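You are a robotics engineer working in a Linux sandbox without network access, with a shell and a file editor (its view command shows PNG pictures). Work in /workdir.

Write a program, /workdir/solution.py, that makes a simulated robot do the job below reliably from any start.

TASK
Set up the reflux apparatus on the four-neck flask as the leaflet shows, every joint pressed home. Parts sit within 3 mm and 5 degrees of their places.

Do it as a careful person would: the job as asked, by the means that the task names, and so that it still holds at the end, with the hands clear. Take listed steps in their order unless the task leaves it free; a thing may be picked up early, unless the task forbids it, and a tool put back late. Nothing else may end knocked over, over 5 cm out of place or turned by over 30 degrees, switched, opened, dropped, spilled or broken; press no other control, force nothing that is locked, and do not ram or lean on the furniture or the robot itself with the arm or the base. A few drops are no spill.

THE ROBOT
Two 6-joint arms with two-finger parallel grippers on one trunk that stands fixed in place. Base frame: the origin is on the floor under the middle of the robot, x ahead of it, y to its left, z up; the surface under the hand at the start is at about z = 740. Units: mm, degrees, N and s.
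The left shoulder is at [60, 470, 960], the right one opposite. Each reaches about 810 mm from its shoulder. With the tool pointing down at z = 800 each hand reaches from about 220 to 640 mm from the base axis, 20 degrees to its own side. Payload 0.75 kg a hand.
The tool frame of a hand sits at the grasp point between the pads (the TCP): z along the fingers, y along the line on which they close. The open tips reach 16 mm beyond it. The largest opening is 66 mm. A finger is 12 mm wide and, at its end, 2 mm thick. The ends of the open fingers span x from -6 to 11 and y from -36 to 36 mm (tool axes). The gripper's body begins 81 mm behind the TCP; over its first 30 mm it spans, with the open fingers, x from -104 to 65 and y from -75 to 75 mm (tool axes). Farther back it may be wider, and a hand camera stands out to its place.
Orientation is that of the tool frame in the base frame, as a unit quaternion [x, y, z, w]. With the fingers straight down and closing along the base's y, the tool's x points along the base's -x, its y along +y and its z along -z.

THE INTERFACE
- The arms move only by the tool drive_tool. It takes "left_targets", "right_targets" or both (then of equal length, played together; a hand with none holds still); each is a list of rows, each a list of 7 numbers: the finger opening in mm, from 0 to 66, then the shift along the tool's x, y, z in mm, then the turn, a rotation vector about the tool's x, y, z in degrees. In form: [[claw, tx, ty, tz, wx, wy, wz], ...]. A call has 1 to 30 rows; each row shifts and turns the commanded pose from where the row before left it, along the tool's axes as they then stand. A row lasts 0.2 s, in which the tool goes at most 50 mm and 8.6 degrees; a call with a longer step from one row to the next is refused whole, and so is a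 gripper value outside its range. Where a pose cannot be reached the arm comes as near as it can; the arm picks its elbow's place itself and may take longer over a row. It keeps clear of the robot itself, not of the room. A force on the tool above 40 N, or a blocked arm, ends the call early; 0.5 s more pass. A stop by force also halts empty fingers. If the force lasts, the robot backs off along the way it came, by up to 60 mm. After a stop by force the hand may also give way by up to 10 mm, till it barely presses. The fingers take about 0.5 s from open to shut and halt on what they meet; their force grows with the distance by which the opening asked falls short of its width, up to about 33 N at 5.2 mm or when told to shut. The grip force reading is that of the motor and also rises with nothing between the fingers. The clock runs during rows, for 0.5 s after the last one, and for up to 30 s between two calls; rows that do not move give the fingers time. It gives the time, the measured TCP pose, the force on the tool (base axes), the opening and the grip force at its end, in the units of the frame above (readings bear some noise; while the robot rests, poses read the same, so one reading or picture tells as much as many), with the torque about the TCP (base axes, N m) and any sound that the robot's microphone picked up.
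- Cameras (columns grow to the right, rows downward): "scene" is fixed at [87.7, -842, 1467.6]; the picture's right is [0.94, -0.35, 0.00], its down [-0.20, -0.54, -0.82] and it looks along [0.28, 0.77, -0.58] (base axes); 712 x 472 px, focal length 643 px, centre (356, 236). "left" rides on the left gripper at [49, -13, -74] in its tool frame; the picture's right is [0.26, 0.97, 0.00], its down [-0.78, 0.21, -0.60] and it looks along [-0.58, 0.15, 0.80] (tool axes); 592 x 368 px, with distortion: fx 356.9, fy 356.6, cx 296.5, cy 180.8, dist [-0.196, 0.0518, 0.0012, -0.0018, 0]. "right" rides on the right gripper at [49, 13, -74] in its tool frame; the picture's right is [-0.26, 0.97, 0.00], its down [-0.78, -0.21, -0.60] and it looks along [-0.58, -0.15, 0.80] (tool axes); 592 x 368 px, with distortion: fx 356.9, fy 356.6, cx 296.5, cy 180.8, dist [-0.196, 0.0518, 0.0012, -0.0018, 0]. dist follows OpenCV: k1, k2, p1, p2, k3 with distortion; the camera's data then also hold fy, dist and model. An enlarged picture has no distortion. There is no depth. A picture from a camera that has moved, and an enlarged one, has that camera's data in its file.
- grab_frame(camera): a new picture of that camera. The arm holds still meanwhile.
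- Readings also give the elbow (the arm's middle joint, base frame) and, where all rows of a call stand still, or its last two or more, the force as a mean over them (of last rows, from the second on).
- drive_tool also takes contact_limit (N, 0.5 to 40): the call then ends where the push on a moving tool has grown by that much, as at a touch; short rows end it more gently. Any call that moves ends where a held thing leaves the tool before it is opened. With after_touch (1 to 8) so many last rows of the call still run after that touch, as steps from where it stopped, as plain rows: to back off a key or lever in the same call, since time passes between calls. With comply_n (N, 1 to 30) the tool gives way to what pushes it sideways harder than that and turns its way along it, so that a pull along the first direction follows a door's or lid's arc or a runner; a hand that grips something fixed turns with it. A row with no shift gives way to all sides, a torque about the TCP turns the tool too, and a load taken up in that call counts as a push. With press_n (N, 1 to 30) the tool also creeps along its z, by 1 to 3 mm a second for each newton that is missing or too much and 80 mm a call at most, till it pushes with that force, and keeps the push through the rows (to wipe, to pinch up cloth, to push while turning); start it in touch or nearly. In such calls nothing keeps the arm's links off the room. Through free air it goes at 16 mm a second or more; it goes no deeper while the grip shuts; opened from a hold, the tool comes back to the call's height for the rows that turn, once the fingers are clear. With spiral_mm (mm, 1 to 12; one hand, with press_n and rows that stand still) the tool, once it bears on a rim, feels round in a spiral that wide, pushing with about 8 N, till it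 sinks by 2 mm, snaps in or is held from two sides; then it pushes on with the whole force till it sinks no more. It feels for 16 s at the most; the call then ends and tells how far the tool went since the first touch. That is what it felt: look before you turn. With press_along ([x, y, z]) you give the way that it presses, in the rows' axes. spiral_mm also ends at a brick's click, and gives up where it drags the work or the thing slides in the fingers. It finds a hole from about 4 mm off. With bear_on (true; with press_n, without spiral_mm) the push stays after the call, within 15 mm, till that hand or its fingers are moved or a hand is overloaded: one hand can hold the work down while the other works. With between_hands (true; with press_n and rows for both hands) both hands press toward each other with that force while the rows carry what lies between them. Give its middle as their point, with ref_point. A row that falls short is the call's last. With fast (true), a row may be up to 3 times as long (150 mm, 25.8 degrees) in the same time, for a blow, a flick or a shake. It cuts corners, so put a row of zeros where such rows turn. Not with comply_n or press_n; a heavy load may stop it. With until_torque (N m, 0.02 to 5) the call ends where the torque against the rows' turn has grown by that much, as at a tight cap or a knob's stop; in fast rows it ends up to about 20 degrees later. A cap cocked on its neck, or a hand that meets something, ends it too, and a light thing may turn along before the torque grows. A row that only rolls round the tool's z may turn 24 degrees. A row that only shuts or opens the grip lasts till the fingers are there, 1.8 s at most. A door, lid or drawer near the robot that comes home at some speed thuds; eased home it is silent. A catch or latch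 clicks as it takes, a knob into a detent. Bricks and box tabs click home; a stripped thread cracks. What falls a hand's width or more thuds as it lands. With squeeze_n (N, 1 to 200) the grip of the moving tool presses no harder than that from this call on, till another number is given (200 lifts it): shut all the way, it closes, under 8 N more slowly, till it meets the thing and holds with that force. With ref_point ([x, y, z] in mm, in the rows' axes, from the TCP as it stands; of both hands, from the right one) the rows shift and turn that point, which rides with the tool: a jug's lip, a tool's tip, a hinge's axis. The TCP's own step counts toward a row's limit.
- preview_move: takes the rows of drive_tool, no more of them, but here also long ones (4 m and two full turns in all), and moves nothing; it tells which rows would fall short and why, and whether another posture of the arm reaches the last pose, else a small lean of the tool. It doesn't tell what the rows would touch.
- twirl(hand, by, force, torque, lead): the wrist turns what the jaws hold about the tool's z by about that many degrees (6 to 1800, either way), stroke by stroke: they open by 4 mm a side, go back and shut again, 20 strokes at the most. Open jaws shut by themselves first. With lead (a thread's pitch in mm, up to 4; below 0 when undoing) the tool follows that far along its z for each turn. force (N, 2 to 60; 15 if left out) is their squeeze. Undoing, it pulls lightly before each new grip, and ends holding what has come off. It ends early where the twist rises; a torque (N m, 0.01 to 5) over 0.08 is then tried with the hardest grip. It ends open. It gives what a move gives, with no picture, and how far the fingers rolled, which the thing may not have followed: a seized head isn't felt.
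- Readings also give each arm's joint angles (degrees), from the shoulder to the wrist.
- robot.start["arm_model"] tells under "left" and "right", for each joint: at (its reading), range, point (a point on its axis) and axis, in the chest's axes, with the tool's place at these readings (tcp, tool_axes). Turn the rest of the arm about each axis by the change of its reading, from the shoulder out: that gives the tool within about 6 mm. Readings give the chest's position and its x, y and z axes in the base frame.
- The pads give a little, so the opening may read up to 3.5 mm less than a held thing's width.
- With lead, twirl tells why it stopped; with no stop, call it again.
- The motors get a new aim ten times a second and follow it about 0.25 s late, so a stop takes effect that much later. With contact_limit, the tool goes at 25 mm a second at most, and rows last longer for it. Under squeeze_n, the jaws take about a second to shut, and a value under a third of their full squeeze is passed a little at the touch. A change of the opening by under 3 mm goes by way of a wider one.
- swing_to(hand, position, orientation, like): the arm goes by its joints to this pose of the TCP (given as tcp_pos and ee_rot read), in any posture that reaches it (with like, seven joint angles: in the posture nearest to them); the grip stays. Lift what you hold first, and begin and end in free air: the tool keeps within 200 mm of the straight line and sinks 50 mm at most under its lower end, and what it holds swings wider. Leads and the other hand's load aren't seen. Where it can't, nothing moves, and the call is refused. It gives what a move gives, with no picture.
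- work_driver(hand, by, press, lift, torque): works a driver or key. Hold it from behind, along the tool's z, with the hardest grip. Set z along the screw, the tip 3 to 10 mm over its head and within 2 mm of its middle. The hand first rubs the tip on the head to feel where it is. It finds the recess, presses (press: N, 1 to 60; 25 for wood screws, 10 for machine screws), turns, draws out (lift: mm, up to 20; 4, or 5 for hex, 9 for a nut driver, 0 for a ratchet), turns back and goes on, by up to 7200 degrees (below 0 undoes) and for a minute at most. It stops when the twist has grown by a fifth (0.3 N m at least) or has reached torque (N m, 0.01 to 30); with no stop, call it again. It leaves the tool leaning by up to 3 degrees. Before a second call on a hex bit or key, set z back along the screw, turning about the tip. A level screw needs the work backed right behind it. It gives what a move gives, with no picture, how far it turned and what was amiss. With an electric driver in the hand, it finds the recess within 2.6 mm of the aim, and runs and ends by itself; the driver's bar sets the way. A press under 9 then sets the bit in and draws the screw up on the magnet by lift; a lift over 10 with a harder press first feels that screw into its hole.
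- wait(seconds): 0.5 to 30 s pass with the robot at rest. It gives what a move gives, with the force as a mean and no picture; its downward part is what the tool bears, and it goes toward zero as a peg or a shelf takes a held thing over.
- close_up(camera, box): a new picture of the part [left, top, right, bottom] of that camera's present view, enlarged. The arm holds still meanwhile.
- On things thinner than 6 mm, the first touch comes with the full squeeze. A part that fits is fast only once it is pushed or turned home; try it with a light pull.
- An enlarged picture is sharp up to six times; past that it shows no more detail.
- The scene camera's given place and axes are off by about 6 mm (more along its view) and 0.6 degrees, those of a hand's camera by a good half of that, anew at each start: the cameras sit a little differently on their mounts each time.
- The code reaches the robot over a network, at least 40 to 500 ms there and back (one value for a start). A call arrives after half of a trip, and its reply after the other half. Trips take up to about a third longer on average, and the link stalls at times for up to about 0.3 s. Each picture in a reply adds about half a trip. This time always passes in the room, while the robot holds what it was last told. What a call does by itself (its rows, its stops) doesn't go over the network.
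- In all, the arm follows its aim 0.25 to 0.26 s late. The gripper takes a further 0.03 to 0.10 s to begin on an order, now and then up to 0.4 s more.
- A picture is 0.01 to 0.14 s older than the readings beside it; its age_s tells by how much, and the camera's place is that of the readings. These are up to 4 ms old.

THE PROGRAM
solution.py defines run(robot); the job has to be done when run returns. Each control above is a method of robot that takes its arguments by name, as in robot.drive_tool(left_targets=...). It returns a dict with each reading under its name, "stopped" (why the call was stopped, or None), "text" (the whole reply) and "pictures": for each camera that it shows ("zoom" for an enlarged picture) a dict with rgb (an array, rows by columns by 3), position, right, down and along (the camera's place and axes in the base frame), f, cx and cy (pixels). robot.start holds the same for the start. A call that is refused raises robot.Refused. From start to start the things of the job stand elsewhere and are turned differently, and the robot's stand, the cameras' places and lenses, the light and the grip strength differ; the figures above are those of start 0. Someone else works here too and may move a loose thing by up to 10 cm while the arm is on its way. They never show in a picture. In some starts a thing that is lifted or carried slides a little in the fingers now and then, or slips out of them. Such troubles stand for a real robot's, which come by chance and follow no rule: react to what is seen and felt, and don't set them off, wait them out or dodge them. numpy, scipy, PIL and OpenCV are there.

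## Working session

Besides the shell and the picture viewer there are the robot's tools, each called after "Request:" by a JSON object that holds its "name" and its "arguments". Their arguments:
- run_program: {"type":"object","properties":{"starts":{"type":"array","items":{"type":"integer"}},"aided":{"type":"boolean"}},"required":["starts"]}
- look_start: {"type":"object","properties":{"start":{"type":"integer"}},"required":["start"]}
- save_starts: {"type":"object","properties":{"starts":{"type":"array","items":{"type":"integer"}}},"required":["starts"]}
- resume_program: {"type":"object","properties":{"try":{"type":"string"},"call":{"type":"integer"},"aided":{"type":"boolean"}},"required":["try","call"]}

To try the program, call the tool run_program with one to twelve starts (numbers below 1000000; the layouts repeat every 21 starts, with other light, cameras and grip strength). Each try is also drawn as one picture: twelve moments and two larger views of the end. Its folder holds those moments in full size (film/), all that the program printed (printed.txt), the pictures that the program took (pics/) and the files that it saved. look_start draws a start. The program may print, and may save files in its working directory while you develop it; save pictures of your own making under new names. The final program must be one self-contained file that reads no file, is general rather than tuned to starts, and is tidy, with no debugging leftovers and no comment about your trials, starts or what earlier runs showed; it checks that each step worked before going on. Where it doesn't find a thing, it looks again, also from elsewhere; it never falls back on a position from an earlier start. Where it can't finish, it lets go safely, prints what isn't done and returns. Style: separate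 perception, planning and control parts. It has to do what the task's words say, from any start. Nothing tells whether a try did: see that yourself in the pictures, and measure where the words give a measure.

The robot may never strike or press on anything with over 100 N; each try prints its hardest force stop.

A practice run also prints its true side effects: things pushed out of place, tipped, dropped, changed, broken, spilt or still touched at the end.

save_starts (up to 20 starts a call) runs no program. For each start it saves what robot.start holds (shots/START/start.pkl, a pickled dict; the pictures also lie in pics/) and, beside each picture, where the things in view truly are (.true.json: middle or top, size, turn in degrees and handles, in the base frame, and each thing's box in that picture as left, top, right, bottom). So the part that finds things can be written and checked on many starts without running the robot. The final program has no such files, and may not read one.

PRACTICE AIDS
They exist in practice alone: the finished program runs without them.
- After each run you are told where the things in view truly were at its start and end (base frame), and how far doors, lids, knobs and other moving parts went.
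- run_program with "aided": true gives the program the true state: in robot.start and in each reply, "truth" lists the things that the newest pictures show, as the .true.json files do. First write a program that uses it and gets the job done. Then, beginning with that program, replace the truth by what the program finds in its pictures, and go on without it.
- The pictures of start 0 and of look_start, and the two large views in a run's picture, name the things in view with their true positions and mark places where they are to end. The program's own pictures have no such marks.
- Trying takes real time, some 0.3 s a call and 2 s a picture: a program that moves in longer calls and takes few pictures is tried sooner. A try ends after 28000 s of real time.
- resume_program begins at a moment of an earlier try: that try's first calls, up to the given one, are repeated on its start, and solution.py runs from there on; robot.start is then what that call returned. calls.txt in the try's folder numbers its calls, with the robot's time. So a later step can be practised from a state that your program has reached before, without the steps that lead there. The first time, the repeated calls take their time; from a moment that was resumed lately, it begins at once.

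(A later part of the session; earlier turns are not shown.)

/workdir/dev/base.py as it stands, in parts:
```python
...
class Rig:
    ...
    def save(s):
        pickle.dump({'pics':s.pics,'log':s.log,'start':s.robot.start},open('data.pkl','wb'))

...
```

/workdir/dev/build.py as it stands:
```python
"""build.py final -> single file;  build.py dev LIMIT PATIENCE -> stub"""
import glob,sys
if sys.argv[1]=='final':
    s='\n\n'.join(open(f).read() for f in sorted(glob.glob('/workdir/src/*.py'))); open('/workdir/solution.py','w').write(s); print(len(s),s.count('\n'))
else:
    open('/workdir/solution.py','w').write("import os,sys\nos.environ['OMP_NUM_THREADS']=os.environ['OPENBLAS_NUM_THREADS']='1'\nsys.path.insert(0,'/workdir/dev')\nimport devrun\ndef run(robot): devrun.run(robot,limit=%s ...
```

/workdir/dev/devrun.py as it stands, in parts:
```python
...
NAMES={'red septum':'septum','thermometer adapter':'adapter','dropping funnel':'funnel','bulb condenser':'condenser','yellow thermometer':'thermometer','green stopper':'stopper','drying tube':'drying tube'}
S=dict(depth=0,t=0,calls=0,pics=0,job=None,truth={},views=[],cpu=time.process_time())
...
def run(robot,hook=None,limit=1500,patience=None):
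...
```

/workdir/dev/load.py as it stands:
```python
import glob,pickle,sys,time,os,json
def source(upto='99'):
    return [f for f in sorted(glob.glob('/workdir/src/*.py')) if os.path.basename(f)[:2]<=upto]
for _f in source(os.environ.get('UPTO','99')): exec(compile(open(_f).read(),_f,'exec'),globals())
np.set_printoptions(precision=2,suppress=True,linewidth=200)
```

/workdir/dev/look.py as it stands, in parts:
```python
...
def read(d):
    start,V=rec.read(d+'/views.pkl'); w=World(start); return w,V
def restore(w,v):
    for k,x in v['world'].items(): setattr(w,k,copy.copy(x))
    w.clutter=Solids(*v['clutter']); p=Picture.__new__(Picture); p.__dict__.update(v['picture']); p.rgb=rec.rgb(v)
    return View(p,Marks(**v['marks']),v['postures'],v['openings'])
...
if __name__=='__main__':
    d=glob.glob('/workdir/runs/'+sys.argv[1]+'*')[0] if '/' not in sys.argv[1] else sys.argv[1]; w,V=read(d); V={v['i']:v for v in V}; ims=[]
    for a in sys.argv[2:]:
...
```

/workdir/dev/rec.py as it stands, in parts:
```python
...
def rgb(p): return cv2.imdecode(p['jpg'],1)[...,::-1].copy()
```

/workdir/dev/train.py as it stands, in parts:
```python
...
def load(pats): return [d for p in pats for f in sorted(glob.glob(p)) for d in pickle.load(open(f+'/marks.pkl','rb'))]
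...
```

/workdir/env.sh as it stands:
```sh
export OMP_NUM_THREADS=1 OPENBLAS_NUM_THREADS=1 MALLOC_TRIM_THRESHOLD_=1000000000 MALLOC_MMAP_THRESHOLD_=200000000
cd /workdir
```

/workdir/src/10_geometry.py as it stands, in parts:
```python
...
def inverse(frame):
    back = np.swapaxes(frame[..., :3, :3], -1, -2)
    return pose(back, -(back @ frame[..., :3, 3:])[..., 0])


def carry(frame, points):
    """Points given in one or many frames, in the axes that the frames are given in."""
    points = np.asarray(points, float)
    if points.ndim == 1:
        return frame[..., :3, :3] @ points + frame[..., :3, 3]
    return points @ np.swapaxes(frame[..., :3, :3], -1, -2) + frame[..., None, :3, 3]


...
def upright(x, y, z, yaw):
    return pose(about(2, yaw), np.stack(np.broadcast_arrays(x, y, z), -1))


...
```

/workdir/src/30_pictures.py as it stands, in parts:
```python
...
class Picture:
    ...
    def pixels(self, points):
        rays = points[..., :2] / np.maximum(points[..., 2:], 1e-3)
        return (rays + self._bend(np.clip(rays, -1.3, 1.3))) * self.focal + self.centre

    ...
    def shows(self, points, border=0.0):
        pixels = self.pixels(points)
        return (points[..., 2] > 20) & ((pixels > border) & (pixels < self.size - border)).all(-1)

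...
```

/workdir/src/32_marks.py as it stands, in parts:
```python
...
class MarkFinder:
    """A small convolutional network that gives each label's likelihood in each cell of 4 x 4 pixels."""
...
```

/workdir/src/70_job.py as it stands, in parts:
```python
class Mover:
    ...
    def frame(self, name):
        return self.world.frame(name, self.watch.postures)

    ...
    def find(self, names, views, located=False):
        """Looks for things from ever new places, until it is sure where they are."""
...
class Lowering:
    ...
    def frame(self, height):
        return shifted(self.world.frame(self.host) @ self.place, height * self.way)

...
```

```bash
cd /workdir && . env.sh && python3 dev/build.py dev 750 14 && cat solution.py && free -m
```

```text
import os,sys
os.environ['OMP_NUM_THREADS']=os.environ['OPENBLAS_NUM_THREADS']='1'
sys.path.insert(0,'/workdir/dev')
import devrun
def run(robot): devrun.run(robot,limit=750,patience=14)
               total        used        free      shared  buff/cache   available
Mem:            3987         992        2771          14         452        2994
Swap:              0           0           0
```

Request:
{"name": "run_program", "arguments": {"starts": [2025,2026,2027,2028,2029,2030,2031,2032,2033,2034], "aided": true}}

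```text
start 2025: the program ran to its end; ended at 788 s after 366 calls; force stops 0; side effects: none; picture: runs/028_start2025/film.png
truly, at the start (base frame, mm): red septum middle [352.0, 18.0, 761.0], turned 93.0 degrees; thermometer adapter middle [398.0, -134.0, 785.0], turned -31.0 degrees; dropping funnel middle [585.0, 300.0, 830.0], turned -76.0 degrees; bulb condenser middle [332.0, -62.0, 834.0], turned 137.0 degrees; yellow thermometer middle [528.0, 244.0, 861.0], turned -95.0 degrees; green stopper middle [445.0, 88.0, 762.0], turned 79.0 degrees; drying tube middle [419.0, -276.0, 783.0], turned 129.0 degrees; glassware holder middle [438.0, -164.0, 759.0], turned -92.0 degrees; glassware holder middle [528.0, 244.0, 782.0], turned -95.0 degrees
truly, at the end (base frame, mm): red septum middle [403.0, 0.0, 880.0], turned 71.0 degrees; thermometer adapter middle [450.0, -50.0, 887.0], turned -43.0 degrees; dropping funnel middle [446.0, 79.0, 942.0], turned -91.0 degrees; bulb condenser middle [460.0, 0.0, 961.0], turned -89.0 degrees; yellow thermometer middle [450.0, -48.0, 882.0], turned -149.0 degrees; green stopper middle [450.0, 118.0, 1019.0], turned 105.0 degrees; drying tube middle [450.0, 0.0, 1072.0], turned 175.0 degrees; clamp knob middle [350.0, 580.0, 754.0], turned -90.0 degrees; scrap tray middle [365.0, 445.0, 754.0], turned -90.0 degrees; filter hood middle [500.0, 540.0, 784.0], turned -90.0 degrees; filter base middle [460.0, 680.0, 817.0], turned -90.0 degrees; clogged cartridge middle [520.0, 430.0, 770.0], turned -90.0 degrees; pressure plate middle [350.0, 790.0, 751.0], turned -90.0 degrees
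The adapter is home.
The septum is home.
Going over it again: the condenser caught on its way in.
The condenser is home.
The funnel is home.
Going over it again: the views of the drying tube do not agree.
The drying tube is home.
The stopper is home.
The thermometer is home.
The apparatus is set up.

start 2026: the program ran to its end; ended at 991 s after 430 calls; force stops 0; side effects: none; picture: runs/028_start2026/film.png
truly, at the start (base frame, mm): red septum middle [317.0, -368.0, 761.0], turned 67.0 degrees; thermometer adapter middle [409.0, -83.0, 769.0], turned -137.0 degrees; dropping funnel middle [539.0, -256.0, 842.0], turned 81.0 degrees; bulb condenser middle [367.0, -230.0, 834.0], turned -154.0 degrees; yellow thermometer middle [477.0, 15.0, 861.0], turned -90.0 degrees; green stopper middle [469.0, -314.0, 762.0], turned -16.0 degrees; drying tube middle [547.0, -97.0, 783.0], turned 52.0 degrees; pressure plate middle [350.0, 590.0, 751.0], turned -90.0 degrees; filter base middle [460.0, 480.0, 817.0], turned -90.0 degrees; clamp knob middle [350.0, 380.0, 754.0], turned -90.0 degrees; filter hood middle [500.0, 340.0, 784.0], turned -90.0 degrees; leaflet middle [689.0, 480.0, 873.0], turned -90.0 degrees; glassware holder middle [397.0, -422.0, 759.0], turned -89.0 degrees
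truly, at the end (base frame, mm): red septum middle [403.0, -200.0, 880.0], turned 29.0 degrees; thermometer adapter middle [450.0, -250.0, 887.0], turned 170.0 degrees; dropping funnel middle [447.0, -122.0, 942.0], turned -89.0 degrees; bulb condenser middle [460.0, -200.0, 961.0], turned -89.0 degrees; yellow thermometer middle [450.0, -248.0, 882.0], turned -101.0 degrees; green stopper middle [450.0, -82.0, 1019.0], turned 36.0 degrees; drying tube middle [450.0, -200.0, 1072.0], turned 36.0 degrees; pressure plate middle [350.0, 590.0, 751.0], turned -90.0 degrees; filter base middle [460.0, 480.0, 817.0], turned -90.0 degrees; clamp knob middle [350.0, 380.0, 754.0], turned -90.0 degrees; filter hood middle [500.0, 340.0, 784.0], turned -90.0 degrees; scrap tray middle [365.0, 245.0, 754.0], turned -90.0 degrees; leaflet middle [689.0, 480.0, 873.0], turned -90.0 degrees
The adapter is home.
The septum is home.
The condenser is home.
Going over it again: the funnel sits otherwise in the fingers than it did.
The funnel is home.
The drying tube is home.
The stopper is home.
The thermometer is home.
The apparatus is set up.

start 2027: the program ran to its end; ended at 646 s after 350 calls; force stops 0; side effects: none; picture: runs/028_start2027/film.png
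truly, at the start (base frame, mm): red septum middle [319.0, -197.0, 761.0], turned -96.0 degrees; thermometer adapter middle [296.0, -390.0, 751.0], turned -2.0 degrees; dropping funnel middle [317.0, -10.0, 830.0], turned 106.0 degrees; bulb condenser middle [591.0, 161.0, 834.0], turned -108.0 degrees; yellow thermometer middle [394.0, 126.0, 861.0], turned -106.0 degrees; green stopper middle [476.0, -14.0, 762.0], turned 151.0 degrees; drying tube middle [360.0, -124.0, 783.0], turned -145.0 degrees; glassware holder middle [394.0, 126.0, 782.0], turned -106.0 degrees; glassware holder middle [388.0, -314.0, 759.0], turned -92.0 degrees; scrap tray middle [365.0, 345.0, 754.0], turned -90.0 degrees; leaflet middle [674.0, -158.0, 873.0], turned -91.0 degrees
truly, at the end (base frame, mm): red septum middle [403.0, -100.0, 880.0], turned -71.0 degrees; thermometer adapter middle [450.0, -150.0, 887.0], turned 93.0 degrees; dropping funnel middle [446.0, -22.0, 942.0], turned -90.0 degrees; bulb condenser middle [460.0, -100.0, 961.0], turned -89.0 degrees; yellow thermometer middle [450.0, -148.0, 882.0], turned -158.0 degrees; green stopper middle [450.0, 18.0, 1019.0], turned 127.0 degrees; drying tube middle [450.0, -100.0, 1072.0], turned -109.0 degrees; clamp knob middle [350.0, 480.0, 754.0], turned -90.0 degrees; filter base middle [460.0, 580.0, 817.0], turned -90.0 degrees; filter hood middle [500.0, 440.0, 784.0], turned -90.0 degrees; scrap tray middle [365.0, 345.0, 754.0], turned -90.0 degrees; pressure plate middle [350.0, 690.0, 751.0], turned -90.0 degrees; clogged cartridge middle [520.0, 330.0, 770.0], turned -90.0 degrees; glassware holder middle [388.0, -314.0, 759.0], turned -92.0 degrees
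The adapter is home.
The septum is home.
The condenser is home.
The funnel is home.
Going over it again: the drying tube has shifted in the fingers.
The drying tube is home.
The stopper is home.
The thermometer is home.
The apparatus is set up.

start 2028: the program ran to its end; ended at 824 s after 402 calls; force stops 0; side effects: none; picture: runs/028_start2028/film.png
truly, at the start (base frame, mm): red septum middle [455.0, -51.0, 761.0], turned -32.0 degrees; thermometer adapter middle [541.0, -24.0, 769.0], turned -14.0 degrees; dropping funnel middle [327.0, -90.0, 830.0], turned -71.0 degrees; bulb condenser middle [324.0, 123.0, 834.0], turned -117.0 degrees; yellow thermometer middle [435.0, 74.0, 861.0], turned -78.0 degrees; green stopper middle [401.0, -39.0, 762.0], turned 96.0 degrees; drying tube middle [407.0, -277.0, 783.0], turned -30.0 degrees; glassware holder middle [430.0, -350.0, 759.0], turned -90.0 degrees; leaflet middle [679.0, -237.0, 873.0], turned -90.0 degrees; glassware holder middle [435.0, 74.0, 782.0], turned -78.0 degrees; scrap tray middle [365.0, 295.0, 754.0], turned -90.0 degrees
truly, at the end (base frame, mm): red septum middle [455.0, -51.0, 761.0], turned -32.0 degrees; thermometer adapter middle [455.0, -270.0, 769.0], turned -25.0 degrees; dropping funnel middle [327.0, -90.0, 830.0], turned -71.0 degrees; bulb condenser middle [324.0, 123.0, 834.0], turned -117.0 degrees; yellow thermometer middle [435.0, 74.0, 861.0], turned -78.0 degrees; green stopper middle [401.0, -39.0, 762.0], turned 96.0 degrees; drying tube middle [407.0, -277.0, 783.0], turned -30.0 degrees; clamp knob middle [350.0, 430.0, 754.0], turned -90.0 degrees; filter base middle [460.0, 530.0, 817.0], turned -90.0 degrees; pressure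 plate middle [350.0, 640.0, 751.0], turned -90.0 degrees; filter hood middle [500.0, 390.0, 784.0], turned -90.0 degrees; scrap tray middle [365.0, 295.0, 754.0], turned -90.0 degrees; clogged cartridge middle [520.0, 280.0, 770.0], turned -90.0 degrees; leaflet middle [689.0, 530.0, 873.0], turned -90.0 degrees
Going over it again: the adapter sits otherwise in the fingers than it did.
Going over it again: the right arm was stopped: stopped in row 2 (right hand): the held thing left the tool; the commanded pose is now the measured one.
Going over it again: the adapter cannot be found.
Going over it again: the adapter cannot be found.
Going over it again: the adapter cannot be found.
Going over it again: the adapter cannot be found.
Going over it again: the adapter cannot be found.
Going over it again: the adapter cannot be found.
Going over it again: the adapter cannot be found.
Going over it again: the right arm did not get where it was sent.
Going over it again: the adapter cannot be found.
Going over it again: the adapter cannot be found.
Not done: adapter, septum, condenser, funnel, drying tube, stopper, thermometer

start 2029: the program ran to its end; ended at 498 s after 210 calls; force stops 0; side effects: none; picture: runs/028_start2029/film.png
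truly, at the start (base frame, mm): red septum middle [281.0, -120.0, 761.0], turned -165.0 degrees; thermometer adapter middle [466.0, -129.0, 781.0], turned 148.0 degrees; dropping funnel middle [395.0, 86.0, 830.0], turned 147.0 degrees; bulb condenser middle [512.0, 148.0, 834.0], turned -148.0 degrees; yellow thermometer middle [364.0, 152.0, 861.0], turned -101.0 degrees; green stopper middle [277.0, -370.0, 762.0], turned -85.0 degrees; drying tube middle [511.0, -301.0, 754.0], turned 145.0 degrees; filter base middle [410.0, 580.0, 817.0], turned -90.0 degrees; glassware holder middle [373.0, -238.0, 759.0], turned -104.0 degrees; clamp knob middle [300.0, 480.0, 754.0], turned -90.0 degrees; filter hood middle [450.0, 440.0, 784.0], turned -90.0 degrees; leaflet middle [639.0, 580.0, 873.0], turned -90.0 degrees; leaflet middle [639.0, -182.0, 873.0], turned -91.0 degrees; glassware holder middle [364.0, 152.0, 782.0], turned -101.0 degrees
truly, at the end (base frame, mm): red septum middle [281.0, -120.0, 761.0], turned -165.0 degrees; thermometer adapter middle [466.0, -129.0, 781.0], turned 148.0 degrees; dropping funnel middle [395.0, 86.0, 830.0], turned 147.0 degrees; bulb condenser middle [512.0, 148.0, 834.0], turned -148.0 degrees; yellow thermometer middle [364.0, 152.0, 861.0], turned -101.0 degrees; green stopper middle [277.0, -370.0, 762.0], turned -85.0 degrees; drying tube middle [511.0, -301.0, 754.0], turned 145.0 degrees; clamp knob middle [300.0, 480.0, 754.0], turned -90.0 degrees; filter hood middle [450.0, 440.0, 784.0], turned -90.0 degrees; filter base middle [410.0, 580.0, 817.0], turned -90.0 degrees; scrap tray middle [315.0, 345.0, 754.0], turned -90.0 degrees; white liner middle [415.0, -740.0, 785.0], turned -90.0 degrees; clogged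 cartridge middle [470.0, 330.0, 770.0], turned -90.0 degrees; liner lid middle [325.0, -740.0, 747.0], turned -90.0 degrees; leaflet middle [639.0, 580.0, 873.0], turned -90.0 degrees; glassware holder middle [373.0, -238.0, 759.0], turned -104.0 degrees
Going over it again: the right arm did not get where it was sent.
Going over it again: things near the adapter are not where they had been.
Going over it again: things near the adapter are not where they had been.
Going over it again: things near the adapter are not where they had been.
Going over it again: things near the adapter are not where they had been.
Going over it again: things near the adapter are not where they had been.
Going over it again: things near the adapter are not where they had been.
Going over it again: things near the adapter are not where they had been.
Going over it again: things near the adapter are not where they had been.
Going over it again: things near the adapter are not where they had been.
Going over it again: things near the adapter are not where they had been.
Going over it again: things near the adapter are not where they had been.
Going over it again: things near the adapter are not where they had been.
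Going over it again: things near the adapter are not where they had been.
Not done: adapter, septum, condenser, funnel, drying tube, stopper, thermometer

start 2030: the program ran to its end; ended at 717 s after 389 calls; force stops 0; side effects: none; picture: runs/028_start2030/film.png
truly, at the start (base frame, mm): red septum middle [401.0, -337.0, 761.0], turned -90.0 degrees; thermometer adapter middle [477.0, -145.0, 769.0], turned -61.0 degrees; dropping funnel middle [282.0, 77.0, 830.0], turned 93.0 degrees; bulb condenser middle [405.0, -210.0, 780.0], turned -18.0 degrees; yellow thermometer middle [395.0, 195.0, 861.0], turned -101.0 degrees; green stopper middle [456.0, -218.0, 778.0], turned 124.0 degrees; glassware holder middle [399.0, -258.0, 759.0], turned -89.0 degrees; glassware holder middle [395.0, 195.0, 782.0], turned -101.0 degrees; leaflet middle [646.0, -174.0, 873.0], turned -91.0 degrees
truly, at the end (base frame, mm): red septum middle [353.0, -50.0, 880.0], turned -32.0 degrees; thermometer adapter middle [400.0, -100.0, 887.0], turned -37.0 degrees; dropping funnel middle [396.0, 28.0, 942.0], turned -90.0 degrees; bulb condenser middle [410.0, -50.0, 961.0], turned -91.0 degrees; yellow thermometer middle [400.0, -98.0, 882.0], turned -155.0 degrees; green stopper middle [400.0, 68.0, 1019.0], turned 59.0 degrees; drying tube middle [400.0, -50.0, 1072.0], turned -122.0 degrees; white liner middle [415.0, -690.0, 785.0], turned -90.0 degrees; liner lid middle [325.0, -690.0, 747.0], turned -90.0 degrees; glassware holder middle [399.0, -258.0, 759.0], turned -89.0 degrees; red gasket middle [300.0, -810.0, 769.0], turned -90.0 degrees; reactor head middle [410.0, -810.0, 781.0], turned -90.0 degrees; parts board middle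 [365.0, -810.0, 755.0], turned -90.0 degrees; glassware holder middle [395.0, 195.0, 782.0], turned -101.0 degrees
The adapter is home.
The septum is home.
The condenser is home.
The funnel is home.
Going over it again: the views of the drying tube do not agree.
The drying tube is home.
The stopper is home.
The thermometer is home.
The apparatus is set up.

start 2031: the program ran to its end; ended at 1024 s after 489 calls; force stops 0; side effects: none; picture: runs/028_start2031/film.png
truly, at the start (base frame, mm): red septum middle [298.0, -205.0, 761.0], turned -34.0 degrees; thermometer adapter middle [306.0, 55.0, 769.0], turned 53.0 degrees; dropping funnel middle [563.0, 365.0, 830.0], turned -162.0 degrees; bulb condenser middle [316.0, 202.0, 834.0], turned -148.0 degrees; yellow thermometer middle [544.0, 303.0, 861.0], turned -97.0 degrees; green stopper middle [451.0, 5.0, 762.0], turned 144.0 degrees; drying tube middle [459.0, 219.0, 754.0], turned 2.0 degrees; glassware holder middle [405.0, -71.0, 759.0], turned -73.0 degrees
truly, at the end (base frame, mm): red septum middle [298.0, -205.0, 761.0], turned -34.0 degrees; thermometer adapter middle [306.0, 55.0, 769.0], turned 53.0 degrees; dropping funnel middle [563.0, 365.0, 830.0], turned -162.0 degrees; bulb condenser middle [316.0, 202.0, 834.0], turned -148.0 degrees; yellow thermometer middle [544.0, 303.0, 861.0], turned -97.0 degrees; green stopper middle [451.0, 5.0, 762.0], turned 144.0 degrees; drying tube middle [459.0, 219.0, 754.0], turned 2.0 degrees; liner lid middle [375.0, -540.0, 747.0], turned -90.0 degrees; white liner middle [465.0, -540.0, 785.0], turned -90.0 degrees; red gasket middle [350.0, -660.0, 769.0], turned -90.0 degrees; parts board middle [415.0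, -660.0, 755.0], turned -90.0 degrees; reactor head middle [460.0, -660.0, 781.0], turned -90.0 degrees
Going over it again: the septum cannot be found.
Going over it again: the septum cannot be found.
Going over it again: the septum cannot be found.
Going over it again: the septum cannot be found.
Going over it again: the septum cannot be found.
Going over it again: the septum cannot be found.
Going over it again: the septum cannot be found.
Going over it again: the septum cannot be found.
Going over it again: the septum cannot be found.
Going over it again: the septum cannot be found.
Going over it again: the septum cannot be found.
Going over it again: the septum cannot be found.
Going over it again: the septum cannot be found.
Going over it again: the septum cannot be found.
Not done: adapter, septum, condenser, funnel, drying tube, stopper, thermometer

start 2032: the program ran to its end; ended at 1327 s after 750 calls; force stops 0; side effects: none; picture: runs/028_start2032/film.png
truly, at the start (base frame, mm): red septum middle [290.0, -56.0, 761.0], turned 93.0 degrees; thermometer adapter middle [379.0, -373.0, 769.0], turned 12.0 degrees; dropping funnel middle [519.0, -1.0, 830.0], turned 122.0 degrees; bulb condenser middle [306.0, 125.0, 834.0], turned -154.0 degrees; yellow thermometer middle [443.0, 138.0, 861.0], turned -67.0 degrees; green stopper middle [494.0, -164.0, 774.0], turned -160.0 degrees; drying tube middle [342.0, -171.0, 783.0], turned -5.0 degrees; glassware holder middle [430.0, -300.0, 759.0], turned -90.0 degrees; glassware holder middle [443.0, 138.0, 782.0], turned -67.0 degrees; scrap tray middle [365.0, 345.0, 754.0], turned -90.0 degrees; leaflet middle [688.0, -194.0, 873.0], turned -93.0 degrees; clogged cartridge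 middle [520.0, 330.0, 770.0], turned -90.0 degrees
truly, at the end (base frame, mm): red septum middle [403.0, -100.0, 880.0], turned 102.0 degrees; thermometer adapter middle [450.0, -150.0, 887.0], turned -2.0 degrees; dropping funnel middle [447.0, -22.0, 942.0], turned -91.0 degrees; bulb condenser middle [460.0, -100.0, 961.0], turned -89.0 degrees; yellow thermometer middle [443.0, 138.0, 861.0], turned -67.0 degrees; green stopper middle [450.0, 18.0, 1019.0], turned -167.0 degrees; drying tube middle [450.0, -100.0, 1072.0], turned -18.0 degrees; leaflet middle [689.0, 580.0, 873.0], turned -90.0 degrees; filter hood middle [500.0, 440.0, 784.0], turned -90.0 degrees; filter base middle [427.0, 575.0, 817.0], turned -98.0 degrees; leaflet middle [688.0, -194.0, 873.0], turned -93.0 degrees; clamp knob middle [350.0, 480.0, 754.0], turned -90.0 degrees; clogged cartridge middle [520.0, 330.0, 770.0], turned -90.0 degrees; pressure plate middle [350.0, 690.0, 751.0], turned -90.0 degrees; glassware holder middle [430.0, -300.0, 759.0], turned -90.0 degrees; scrap tray middle [365.0, 345.0, 754.0], turned -90.0 degrees
The adapter is home.
The septum is home.
The condenser is home.
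The funnel is home.
The drying tube is home.
Going over it again: the stopper cannot be found.
Going over it again: the stopper cannot be found.
Going over it again: the stopper cannot be found.
Going over it again: the stopper cannot be found.
Going over it again: the stopper cannot be found.
Going over it again: the stopper cannot be found.
Going over it again: the stopper cannot be found.
Going over it again: the stopper cannot be found.
Going over it again: the stopper cannot be found.
Going over it again: the stopper cannot be found.

start 2033: the program ran to its end; ended at 691 s after 375 calls; force stops 0; side effects: none; picture: runs/028_start2033/film.png
truly, at the start (base frame, mm): red septum middle [393.0, -264.0, 777.0], turned 178.0 degrees; thermometer adapter middle [295.0, -176.0, 769.0], turned -73.0 degrees; dropping funnel middle [288.0, 163.0, 846.0], turned -63.0 degrees; bulb condenser middle [492.0, 227.0, 834.0], turned 46.0 degrees; yellow thermometer middle [398.0, 142.0, 861.0], turned -81.0 degrees; green stopper middle [487.0, -316.0, 762.0], turned -78.0 degrees; drying tube middle [549.0, -181.0, 799.0], turned -27.0 degrees; glassware holder middle [443.0, -221.0, 759.0], turned -90.0 degrees; glassware holder middle [398.0, 142.0, 782.0], turned -81.0 degrees; leaflet middle [684.0, -164.0, 873.0], turned -90.0 degrees
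truly, at the end (base frame, mm): red septum middle [403.0, -50.0, 880.0], turned -143.0 degrees; thermometer adapter middle [450.0, -100.0, 887.0], turned -104.0 degrees; dropping funnel middle [446.0, 28.0, 942.0], turned -90.0 degrees; bulb condenser middle [460.0, -50.0, 961.0], turned -90.0 degrees; yellow thermometer middle [450.0, -98.0, 882.0], turned -155.0 degrees; green stopper middle [450.0, 68.0, 1019.0], turned -77.0 degrees; drying tube middle [450.0, -50.0, 1072.0], turned -31.0 degrees; clamp knob middle [350.0, 530.0, 754.0], turned -90.0 degrees; filter hood middle [500.0, 490.0, 784.0], turned -90.0 degrees; scrap tray middle [365.0, 395.0, 754.0], turned -90.0 degrees; filter base middle [460.0, 630.0, 817.0], turned -90.0 degrees; liner lid middle [375.0, -690.0, 747.0], turned -90.0 degrees; white liner middle [465.0, -690.0, 785.0], turned -90.0 degrees; clogged cartridge middle [520.0, 380.0, 770.0], turned -90.0 degrees; pressure plate middle [350.0, 740.0, 751.0], turned -90.0 degrees; red gasket middle [350.0, -810.0, 769.0], turned -90.0 degrees
The adapter is home.
The septum is home.
The condenser is home.
The funnel is home.
The drying tube is home.
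The stopper is home.
The thermometer is home.
The apparatus is set up.

start 2034: the program ran to its end; ended at 761 s after 418 calls; force stops 0; side effects: none; picture: runs/028_start2034/film.png
truly, at the start (base frame, mm): red septum middle [521.0, -248.0, 762.0], turned 50.0 degrees; thermometer adapter middle [343.0, -125.0, 769.0], turned 49.0 degrees; dropping funnel middle [401.0, 271.0, 846.0], turned -74.0 degrees; bulb condenser middle [503.0, -177.0, 775.0], turned -101.0 degrees; yellow thermometer middle [441.0, 225.0, 861.0], turned -109.0 degrees; green stopper middle [376.0, -31.0, 762.0], turned -118.0 degrees; drying tube middle [393.0, 86.0, 783.0], turned -131.0 degrees; glassware holder middle [441.0, 225.0, 782.0], turned -109.0 degrees; glassware holder middle [390.0, -236.0, 759.0], turned -82.0 degrees; scrap tray middle [365.0, 445.0, 754.0], turned -90.0 degrees; clogged cartridge middle [520.0, 430.0, 770.0], turned -90.0 degrees
truly, at the end (base frame, mm): red septum middle [403.0, 0.0, 880.0], turned 81.0 degrees; thermometer adapter middle [450.0, -50.0, 887.0], turned 27.0 degrees; dropping funnel middle [447.0, 79.0, 942.0], turned -93.0 degrees; bulb condenser middle [460.0, 0.0, 961.0], turned -89.0 degrees; yellow thermometer middle [450.0, -48.0, 882.0], turned -164.0 degrees; green stopper middle [450.0, 118.0, 1019.0], turned -92.0 degrees; drying tube middle [450.0, 0.0, 1072.0], turned 175.0 degrees; clamp knob middle [350.0, 580.0, 754.0], turned -90.0 degrees; scrap tray middle [365.0, 445.0, 754.0], turned -90.0 degrees; filter hood middle [500.0, 540.0, 784.0], turned -90.0 degrees; filter base middle [460.0, 680.0, 817.0], turned -90.0 degrees; clogged cartridge middle [520.0, 430.0, 770.0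], turned -90.0 degrees; pressure plate middle [350.0, 790.0, 751.0], turned -90.0 degrees; glassware holder middle [390.0, -236.0, 759.0], turned -82.0 degrees; glassware holder middle [441.0, 225.0, 782.0], turned -109.0 degrees
The adapter is home.
Going over it again: things near the septum are not where they had been.
The septum is home.
The condenser is home.
The funnel is home.
The drying tube is home.
Going over it again: the stopper did not snap home.
The stopper is home.
The thermometer is home.
The apparatus is set up.
```

```bash
cd /workdir && . env.sh && grep -v -i 'warn\|m=cv2' tmp/c.log; L(){ sed 's/ gauge.*//' runs/028_start$1/log.txt | cut -c1-210; }; L 2028 | head -40; echo; L 2029 | head -32; echo; L 2031 | head -24
```

```text
3031 96
1000 154 0.598 held 0.47 seated 0.61 recall 0.746 median 1.62 p90 4.15 false/pic 7.43
2001 314 0.580 held 0.49 seated 0.66 recall 0.770 median 1.60 p90 4.20 false/pic 7.33
3000 821 0.549 held 0.49 seated 0.70 recall 0.791 median 1.64 p90 3.83 false/pic 6.67
4001 1267 0.540 held 0.54 seated 0.71 recall 0.803 median 1.62 p90 3.96 false/pic 6.57
5000 1530 0.511 held 0.54 seated 0.75 recall 0.809 median 1.50 p90 3.99 false/pic 5.89
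6000 1731 0.513 held 0.57 seated 0.73 recall 0.810 median 1.48 p90 3.93 false/pic 5.66
7002 1913 0.467 held 0.61 seated 0.77 recall 0.824 median 1.39 p90 3.88 false/pic 5.02
8000 2068 0.482 held 0.59 seated 0.79 recall 0.832 median 1.44 p90 3.83 false/pic 4.79
9001 2197 0.434 held 0.60 seated 0.79 recall 0.833 median 1.38 p90 3.72 false/pic 4.82
   0    0   0  survey
   7   15   2    look_at [(6, 'left')]
   9   18   3    look_at [(7, 'left')]
  11   24   3    look_at [(8, 'left')]
  13   27   3    look_at [(9, 'left')]
  17   40   4    look_at [(10, 'right')]
  19   42   4    look_at [(11, 'right')]
  21   45   5    look_at [(12, 'right')]
  23   48   5    look_at [(13, 'right')]
  25   56   5   take_stock v8,9,10,11,12,13
  25   56  20    lacks [] sept[0, -1, -1] adap[0, 0, 0] funn[0, 0, 0] cond[0, 0, 0] ther[0, 0, -1] stop[0, 0, 0] dryi[0, -1, 0]
  25   56  20   find adapter,septum,condenser,funnel,drying tube,stopper,thermometer,holder,rack,leaflet v8,9,10,11,12,13
  27   78  23     look_at [(14, 'left')]
  30   85  26     look_at [(16, 'left')]
  32   90  28     look_at [(17, 'right')]
  33   90  31    sept[0, 0, -1] adap[0, 0, 0] funn[0, 0, 0] cond[0, 0, 0] ther[0, 0, -1] stop[0, 0, 0] dryi[0, -1, 0]
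  33   90  31   sept[0, 0, -1] adap[0, 0, 0] funn[0, 0, 0] cond[0, 0, 0] ther[0, 0, -1] stop[0, 0, 0] dryi[0, -1, 0]
  38  101  34   over v19,20,21
  38  101  44   in_the_way None
  38  101  45  pick adapter <r h58 a20 o50 m16.9 stan [542, -23, 740] q[45, 64, 36, -9, 63, 15]>
  41  122  45     track adapter True v22 2/2/0 90:0.84; adap[0, 0, 0]
  43  125  45     track adapter True v23 3/3/0 102:0.87; adap[1, 0, 0]
  51  135  46    close [-1.2 -2.1 64.6] [-0.6 -1.2 64. ] [-1.1 -0.5 64. ]
  51  135  46    width 22.3 of 24.0
  54  138  47    track adapter True v24,25 3/2/0 91:0.81; 2/0/0 83:0.79; adap[0, 0, 0]
  54  138  47  put adapter <r h57 a20 o49 m8.4 stan [451, -187, 861] q[31, 12, 108, 9, 37, 45]>
  58  148  49     track adapter False v26,27 3/0/0 91:0.37; 0/0/0 0:0.50; adap[8, -7, 9]
  60  156  49     look_at [(28, 'left')]
  60  156  51     track adapter True v26,27,28 2/0/0 81:0.81; 0/0/0 0:0.50; 3/0/0 111:0.71; adap[0, 1, -1]
  62  162  51     look_at [(29, 'left')]
  62  162  53     track adapter True v26,27,28,29 2/0/0 81:0.87; 0/0/0 0:0.50; 3/0/0 110:0.72; 3/0/0 117:0.74; adap[0, 0, -1]
  62  162  53    !! the adapter sits otherwise in the fingers than it did
  62  162  53  put adapter <r h69 a32 o49 m8.5 stan [451, -187, 861] q[37, 9, 111, -18, 32, 78]>
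  67  176  54     track adapter True v30,31 2/0/0 81:0.90; 1/0/0 37:0.73; adap[0, 0, 0]
  69  182  55     look_at [(32, 'left')]
  69  182  55     track adapter True v30,31,32 2/0/0 81:0.90; 1/0/0 37:0.73; 3/0/0 110:0.83; adap[0, -1, 0]
  69  182  55    aim sd 0.49 change [-0.3  0.3 -0.2 -0.5 -0.6 -0.3]
  70  185  55    # drive_tool stopped in row 2 (right hand): the held thing left the tool; the commanded pose is now the measured one ['heard: thud']
  70  185  55    !! the right arm was stopped: stopped in row 2 (right hand): the held thing left the tool; the commanded pose is now the measured one
  78  199  58   find adapter v33,34,35

   0    0   0  survey
   7   13   2    look_at [(6, 'left')]
   9   16   3    look_at [(7, 'left')]
  11   21   3    look_at [(8, 'left')]
  13   25   4    look_at [(9, 'left')]
  17   37   4    look_at [(10, 'right')]
  19   39   5    look_at [(11, 'right')]
  21   42   5    look_at [(12, 'right')]
  23   44   5    look_at [(13, 'right')]
  24   50   5   take_stock v8,9,10,11,12,13
  24   50  20    lacks [] sept[0, -1, 0] adap[0, -2, -1] funn[-1, 1, 0] cond[-1, 1, 0] ther[-1, 1, -1] stop[1, -2, 1] dryi[2, 0, -1]
  24   50  20   find adapter,septum,condenser,funnel,drying tube,stopper,thermometer,holder,rack,leaflet v8,9,10,11,12,13
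  26   70  22     look_at [(14, 'right')]
  28   76  25     # drive_tool None ["right hand out of reach, approached as far as the arm can: row 10 (row 10: the arm can't take that pose from this posture; short by 32.0 mm and 4.0 degrees)"]
  28   76  25     !! the right arm did not get where it was sent
  32   80  30   over v16,17,18
  32   80  40   in_the_way None
  32   80  40  pick adapter <r h56 a55 o50 m16.4 stan [468, -133, 752] q[24, 40, 96, 72, 50, -121]>
  35  102  41     track adapter True v19 1/1/0 74:0.80; adap[0, -2, -1]
  35  102  41    find condenser v19
  37  106  41      look_at [(20, 'left')]
  41  114  42      look_at [(22, 'right')]
  43  119  44      look_at [(23, 'right')]
  44  119  45     cond[0, 0, 0]
  44  119  45    !! things near the adapter are not where they had been
  49  129  49   over v25,26,27
  49  129  49  pick adapter <r h56 a55 o50 m14.8 stan [468, -132, 752] q[24, 40, 97, 74, 51, -124]>
  52  140  50     track adapter True v28 2/1/0 81:0.86; adap[0, -1, -1]
  52  140  50    find condenser v28
  54  146  50      look_at [(29, 'left')]
  57  150  51      look_at [(31, 'left')]
  57  150  52     cond[0, 1, 0]

   0    0   0  survey
   7   18   4    look_at [(6, 'left')]
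   9   22   4    look_at [(7, 'left')]
  11   28   5    look_at [(8, 'left')]
  13   32   5    look_at [(9, 'left')]
  16   42   6    look_at [(10, 'right')]
  18   45   6    look_at [(11, 'right')]
  20   50   6    look_at [(12, 'right')]
  22   54   7    look_at [(13, 'right')]
  23   60   7   take_stock v8,9,10,11,12,13
  23   60  20    lacks ['septum'] adap[1, 0, -1] funn[0, 0, 0] cond[0, 0, 1] ther[0, 1, 0] stop[1, 0, 0] dryi[0, 0, 1]
  23   60  20   find adapter,septum,condenser,funnel,drying tube,stopper,thermometer,holder,rack,leaflet v8,9,10,11,12,13
  25   78  22     look_at [(14, 'left')]
  29   88  24     look_at [(16, 'left')]
  31   94  25     look_at [(17, 'right')]
  34  100  28     look_at [(19, 'left')]
  36  106  30     look_at [(20, 'right')]
  39  111  32     look_at [(22, 'right')]
  41  119  35     look_at [(23, 'right')]
  44  128  38     look_at [(25, 'right')]
  46  133  41     look_at [(26, 'right')]
  49  142  43     look_at [(28, 'left')]
  52  153  46     look_at [(29, 'left')]
  55  160  49     look_at [(31, 'right')]
```

```bash
cd /workdir && L(){ sed 's/ gauge.*//' runs/028_start$1/log.txt | cut -c1-210; }; L 2032 | grep -n 'pick stopper\|drying tube v\|!!' | head; L 2032 | awk '/put drying/{f=1} f' | head -40
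```

```text
96: 275  504 110  pick stopper <r h39 a70 o38 m15.4 stan [494, -166, 752] q[28, 43, 119, -16, -53, 7]>
117: 325  592 121  pick stopper <r h34 a-90 o51 m15.0 stan [458, 42, 1055] q[63, 28, 73, -57, 48, 45]>
133: 366  672 138     !! the stopper cannot be found
147: 400  722 146   !! the stopper cannot be found
163: 439  791 159  pick stopper <l h39 a-90 o51 m15.9 stan [473, 47, 1019] q[-47, 29, 58, -9, 66, -98]>
179: 480  873 177     !! the stopper cannot be found
193: 513  925 188   !! the stopper cannot be found
207: 546  972 197   !! the stopper cannot be found
221: 580 1023 207   !! the stopper cannot be found
235: 616 1084 216   !! the stopper cannot be found
 244  456 104  put drying tube <r h59 a-39 o52 m8.4 cond [449, -103, 1029] q[30, 21, 63, 38, 77, 118]>
 247  462 105     track drying tube True v67,68 4/1/0 36:0.89; 0/0/0 7:0.43; dryi[0, 0, 1]
 249  467 105     look_at [(69, 'left')]
 249  467 106     track drying tube True v67,68,69 4/1/0 36:0.89; 0/0/0 7:0.64; 4/2/0 66:0.69; dryi[0, 0, 1]
 251  471 106     look_at [(70, 'left')]
 251  471 108     track drying tube True v67,68,69,70 4/1/0 36:0.89; 0/0/0 7:0.64; 4/2/0 66:0.69; 4/1/1 82:0.69; dryi[0, 0, 1]
 251  471 108    aim sd 0.63 change [ 0.1 -0.2 -0.7  0.4 -0.3  0.1]
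 266  488 108    # drive_tool None ['heard: snap']
 266  488 108   descend 38:-1.5/0.5 33:3.2/0.1 30:-1.3/0.7 28:-0.6/1.3 25:-1.2/1.5 23:-0.0/1.4 21:-0.8/0.9 18:-0.3/0.9 13:-1.7/0.7 9:-0.8/0.8 4:0.6/0.6 2:0.4/0.4 0:1.8/0.4 -2:3.2/0.4 -3:3.6/0.4 F [ 2. -2.  0.] 
 275  504 110   over v71,72,73 adap 0.0/0.1 sept 0.1/0.0 cond 0.2/0.1 funn 0.3/0.0 dryi 0.0/0.0
 275  504 110  pick stopper <r h39 a70 o38 m15.4 stan [494, -166, 752] q[28, 43, 119, -16, -53, 7]>
 279  514 111     track stopper True v74 2/0/0 79:0.72; stop[1, 0, 0]
 283  519 111    close [-1.7 -6.4 41.4] [-1.6 -7.1 40.8] [-0.9 -6.5 41. ]
 283  519 111    width 24.0 of 25.2
 286  521 111    track stopper True v75,76 3/0/0 84:0.85; 1/1/1 0:0.50; stop[1, 0, 0]
 286  521 111  put stopper <r h39 a71 o51 m8.4 funn [450, 5, 999] q[59, 26, 75, -45, 39, 36]>
 291  538 113     track stopper True v77,78 2/0/0 92:0.74; 2/0/0 83:0.79; stop[0, 0, 3]
 294  547 113     look_at [(79, 'left')]
 294  547 114     track stopper True v77,78,79 2/0/0 100:0.72; 2/0/0 97:0.78; 3/0/0 81:0.74; stop[1, 1, 3]
 296  549 114     look_at [(80, 'left')]
 296  549 115     track stopper True v77,78,79,80 2/0/0 92:0.70; 2/0/0 77:0.78; 3/0/0 80:0.81; 2/0/0 73:0.73; stop[0, 1, 3]
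 296  549 115    aim sd 0.63 change [ 0.1  1.8  3.8 -2.1  2.7 -1.4]
 308  562 115    # drive_tool None ['heard: snap']
 308  562 115   descend 38:0.3/0.8 33:-1.6/1.1 30:0.0/0.3 27:0.0/0.2 25:0.3/0.6 23:-0.5/0.8 20:0.1/0.3 18:-0.1/0.5 13:-1.0/0.4 9:0.1/0.4 4:0.9/0.5 2:1.5/0.4 F [ 1. -2. -3.] [2. 4. 3.]
 317  578 116   find stopper v81,82,83
 319  584 117     look_at [(84, 'left')]
 322  589 118     look_at [(86, 'left')]
 324  592 119     look_at [(87, 'left')]
 325  592 119    stop[3, 13, 20]
 325  592 120   over v81,82,83 adap 0.1/0.1 sept 0.1/0.0 cond 0.2/0.1 funn 0.3/0.1 dryi 0.1/0.0
 325  592 121   in_the_way None
 325  592 121  pick stopper <r h34 a-90 o51 m15.0 stan [458, 42, 1055] q[63, 28, 73, -57, 48, 45]>
 330  605 122     track stopper False v89 3/0/1 87:0.32; stop[3, 13, 20]
 331  605 122     track stopper False v89,90 3/0/1 87:0.32; 2/1/1 86:0.49; stop[3, 13, 20]
 334  605 123    find stopper v89,90,91,92,93
 337  611 124      look_at [(94, 'right')]
 340  616 125      look_at [(96, 'left')]
 342  622 126      look_at [(97, 'left')]
 346  631 127      look_at [(99, 'left')]
 348  637 128      look_at [(100, 'left')]
```

```bash
cd /workdir && . env.sh && cat > tmp/where.py <<'E'
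"""where.py run name [n]: crops about the true place of a thing in the views that show it, with the net's scores"""
import sys; sys.path.insert(0,'/workdir/dev')
from look import *
from devrun import NAMES
d=glob.glob('/workdir/runs/'+sys.argv[1]+'*')[0]; name=sys.argv[2]; first=int(sys.argv[3]); w,V=read(d); ims=[]; F=MarkFinder()
for v in V:
    if v['i']<first: continue
    t=[t for t in v['truth'] or [] if NAMES.get(t['name'])==name]
    if not t: continue
    view=restore(w,v); S=w.frame('stand'); G=S@inverse(upright(*np.round(S[:2,3]/50)*50,740,0)); p=view.picture
    Y=carry(inverse(w.eye(p.camera,view.postures)),carry(G,t[0]['centre']))
    if not p.shows(Y,5): continue
    u=p.pixels(Y); s=p.focal[0]/Y[2]; k=2.2/s; A=np.array([[k,0,110-k*u[0]],[0,k,110-k*u[1]]]); im=cv2.warpAffine(p.rgb[...,::-1].copy(),A,(220,220),flags=cv2.INTER_CUBIC)
    m=F.find(p)
    for l,r,sc,lv in zip(m.labels,m.rays,m.scores,m.levels):
        if sc>.25 and .55<s*lv<1.6:
            x=A@np.r_[p.pixels(np.r_[r,1]),1]; c=(0,255,0) if LABELS[l].startswith(name) else (0,0,255); cv2.drawMarker(im,(int(x[0]),int(x[1])),c,0,6); cv2.putText(im,LABELS[l][:2]+LABELS[l].split()[-1][:2]+'%d'%(sc*10),(int(x[0])+4,int(x[1])),0,.33,c,1)
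    cv2.putText(im,'%d %s %.1f'%(v['i'],p.camera[0],s),(3,14),0,.45,(0,255,255),1); ims.append(im)
    if len(ims)==int((sys.argv[4:] or [16])[0]): break
ims+=[np.zeros((220,220,3),'u1')]*(-len(ims)%8); np.save('/workdir/tmp/where.npy',np.vstack([np.hstack(ims[i:i+8]) for i in range(0,len(ims),8)]))
E
python3 - <<'E'
import subprocess,numpy as np,cv2
o=[]
for a in (['028_start2031','septum','3'],['028_start2028','adapter','33'],['028_start2032','stopper','81']):
    subprocess.run(['python3','tmp/where.py',*a]); o.append(np.load('tmp/where.npy'))
cv2.imwrite('tmp/v.png',np.vstack(o))
E
```

```text
(no output)
```

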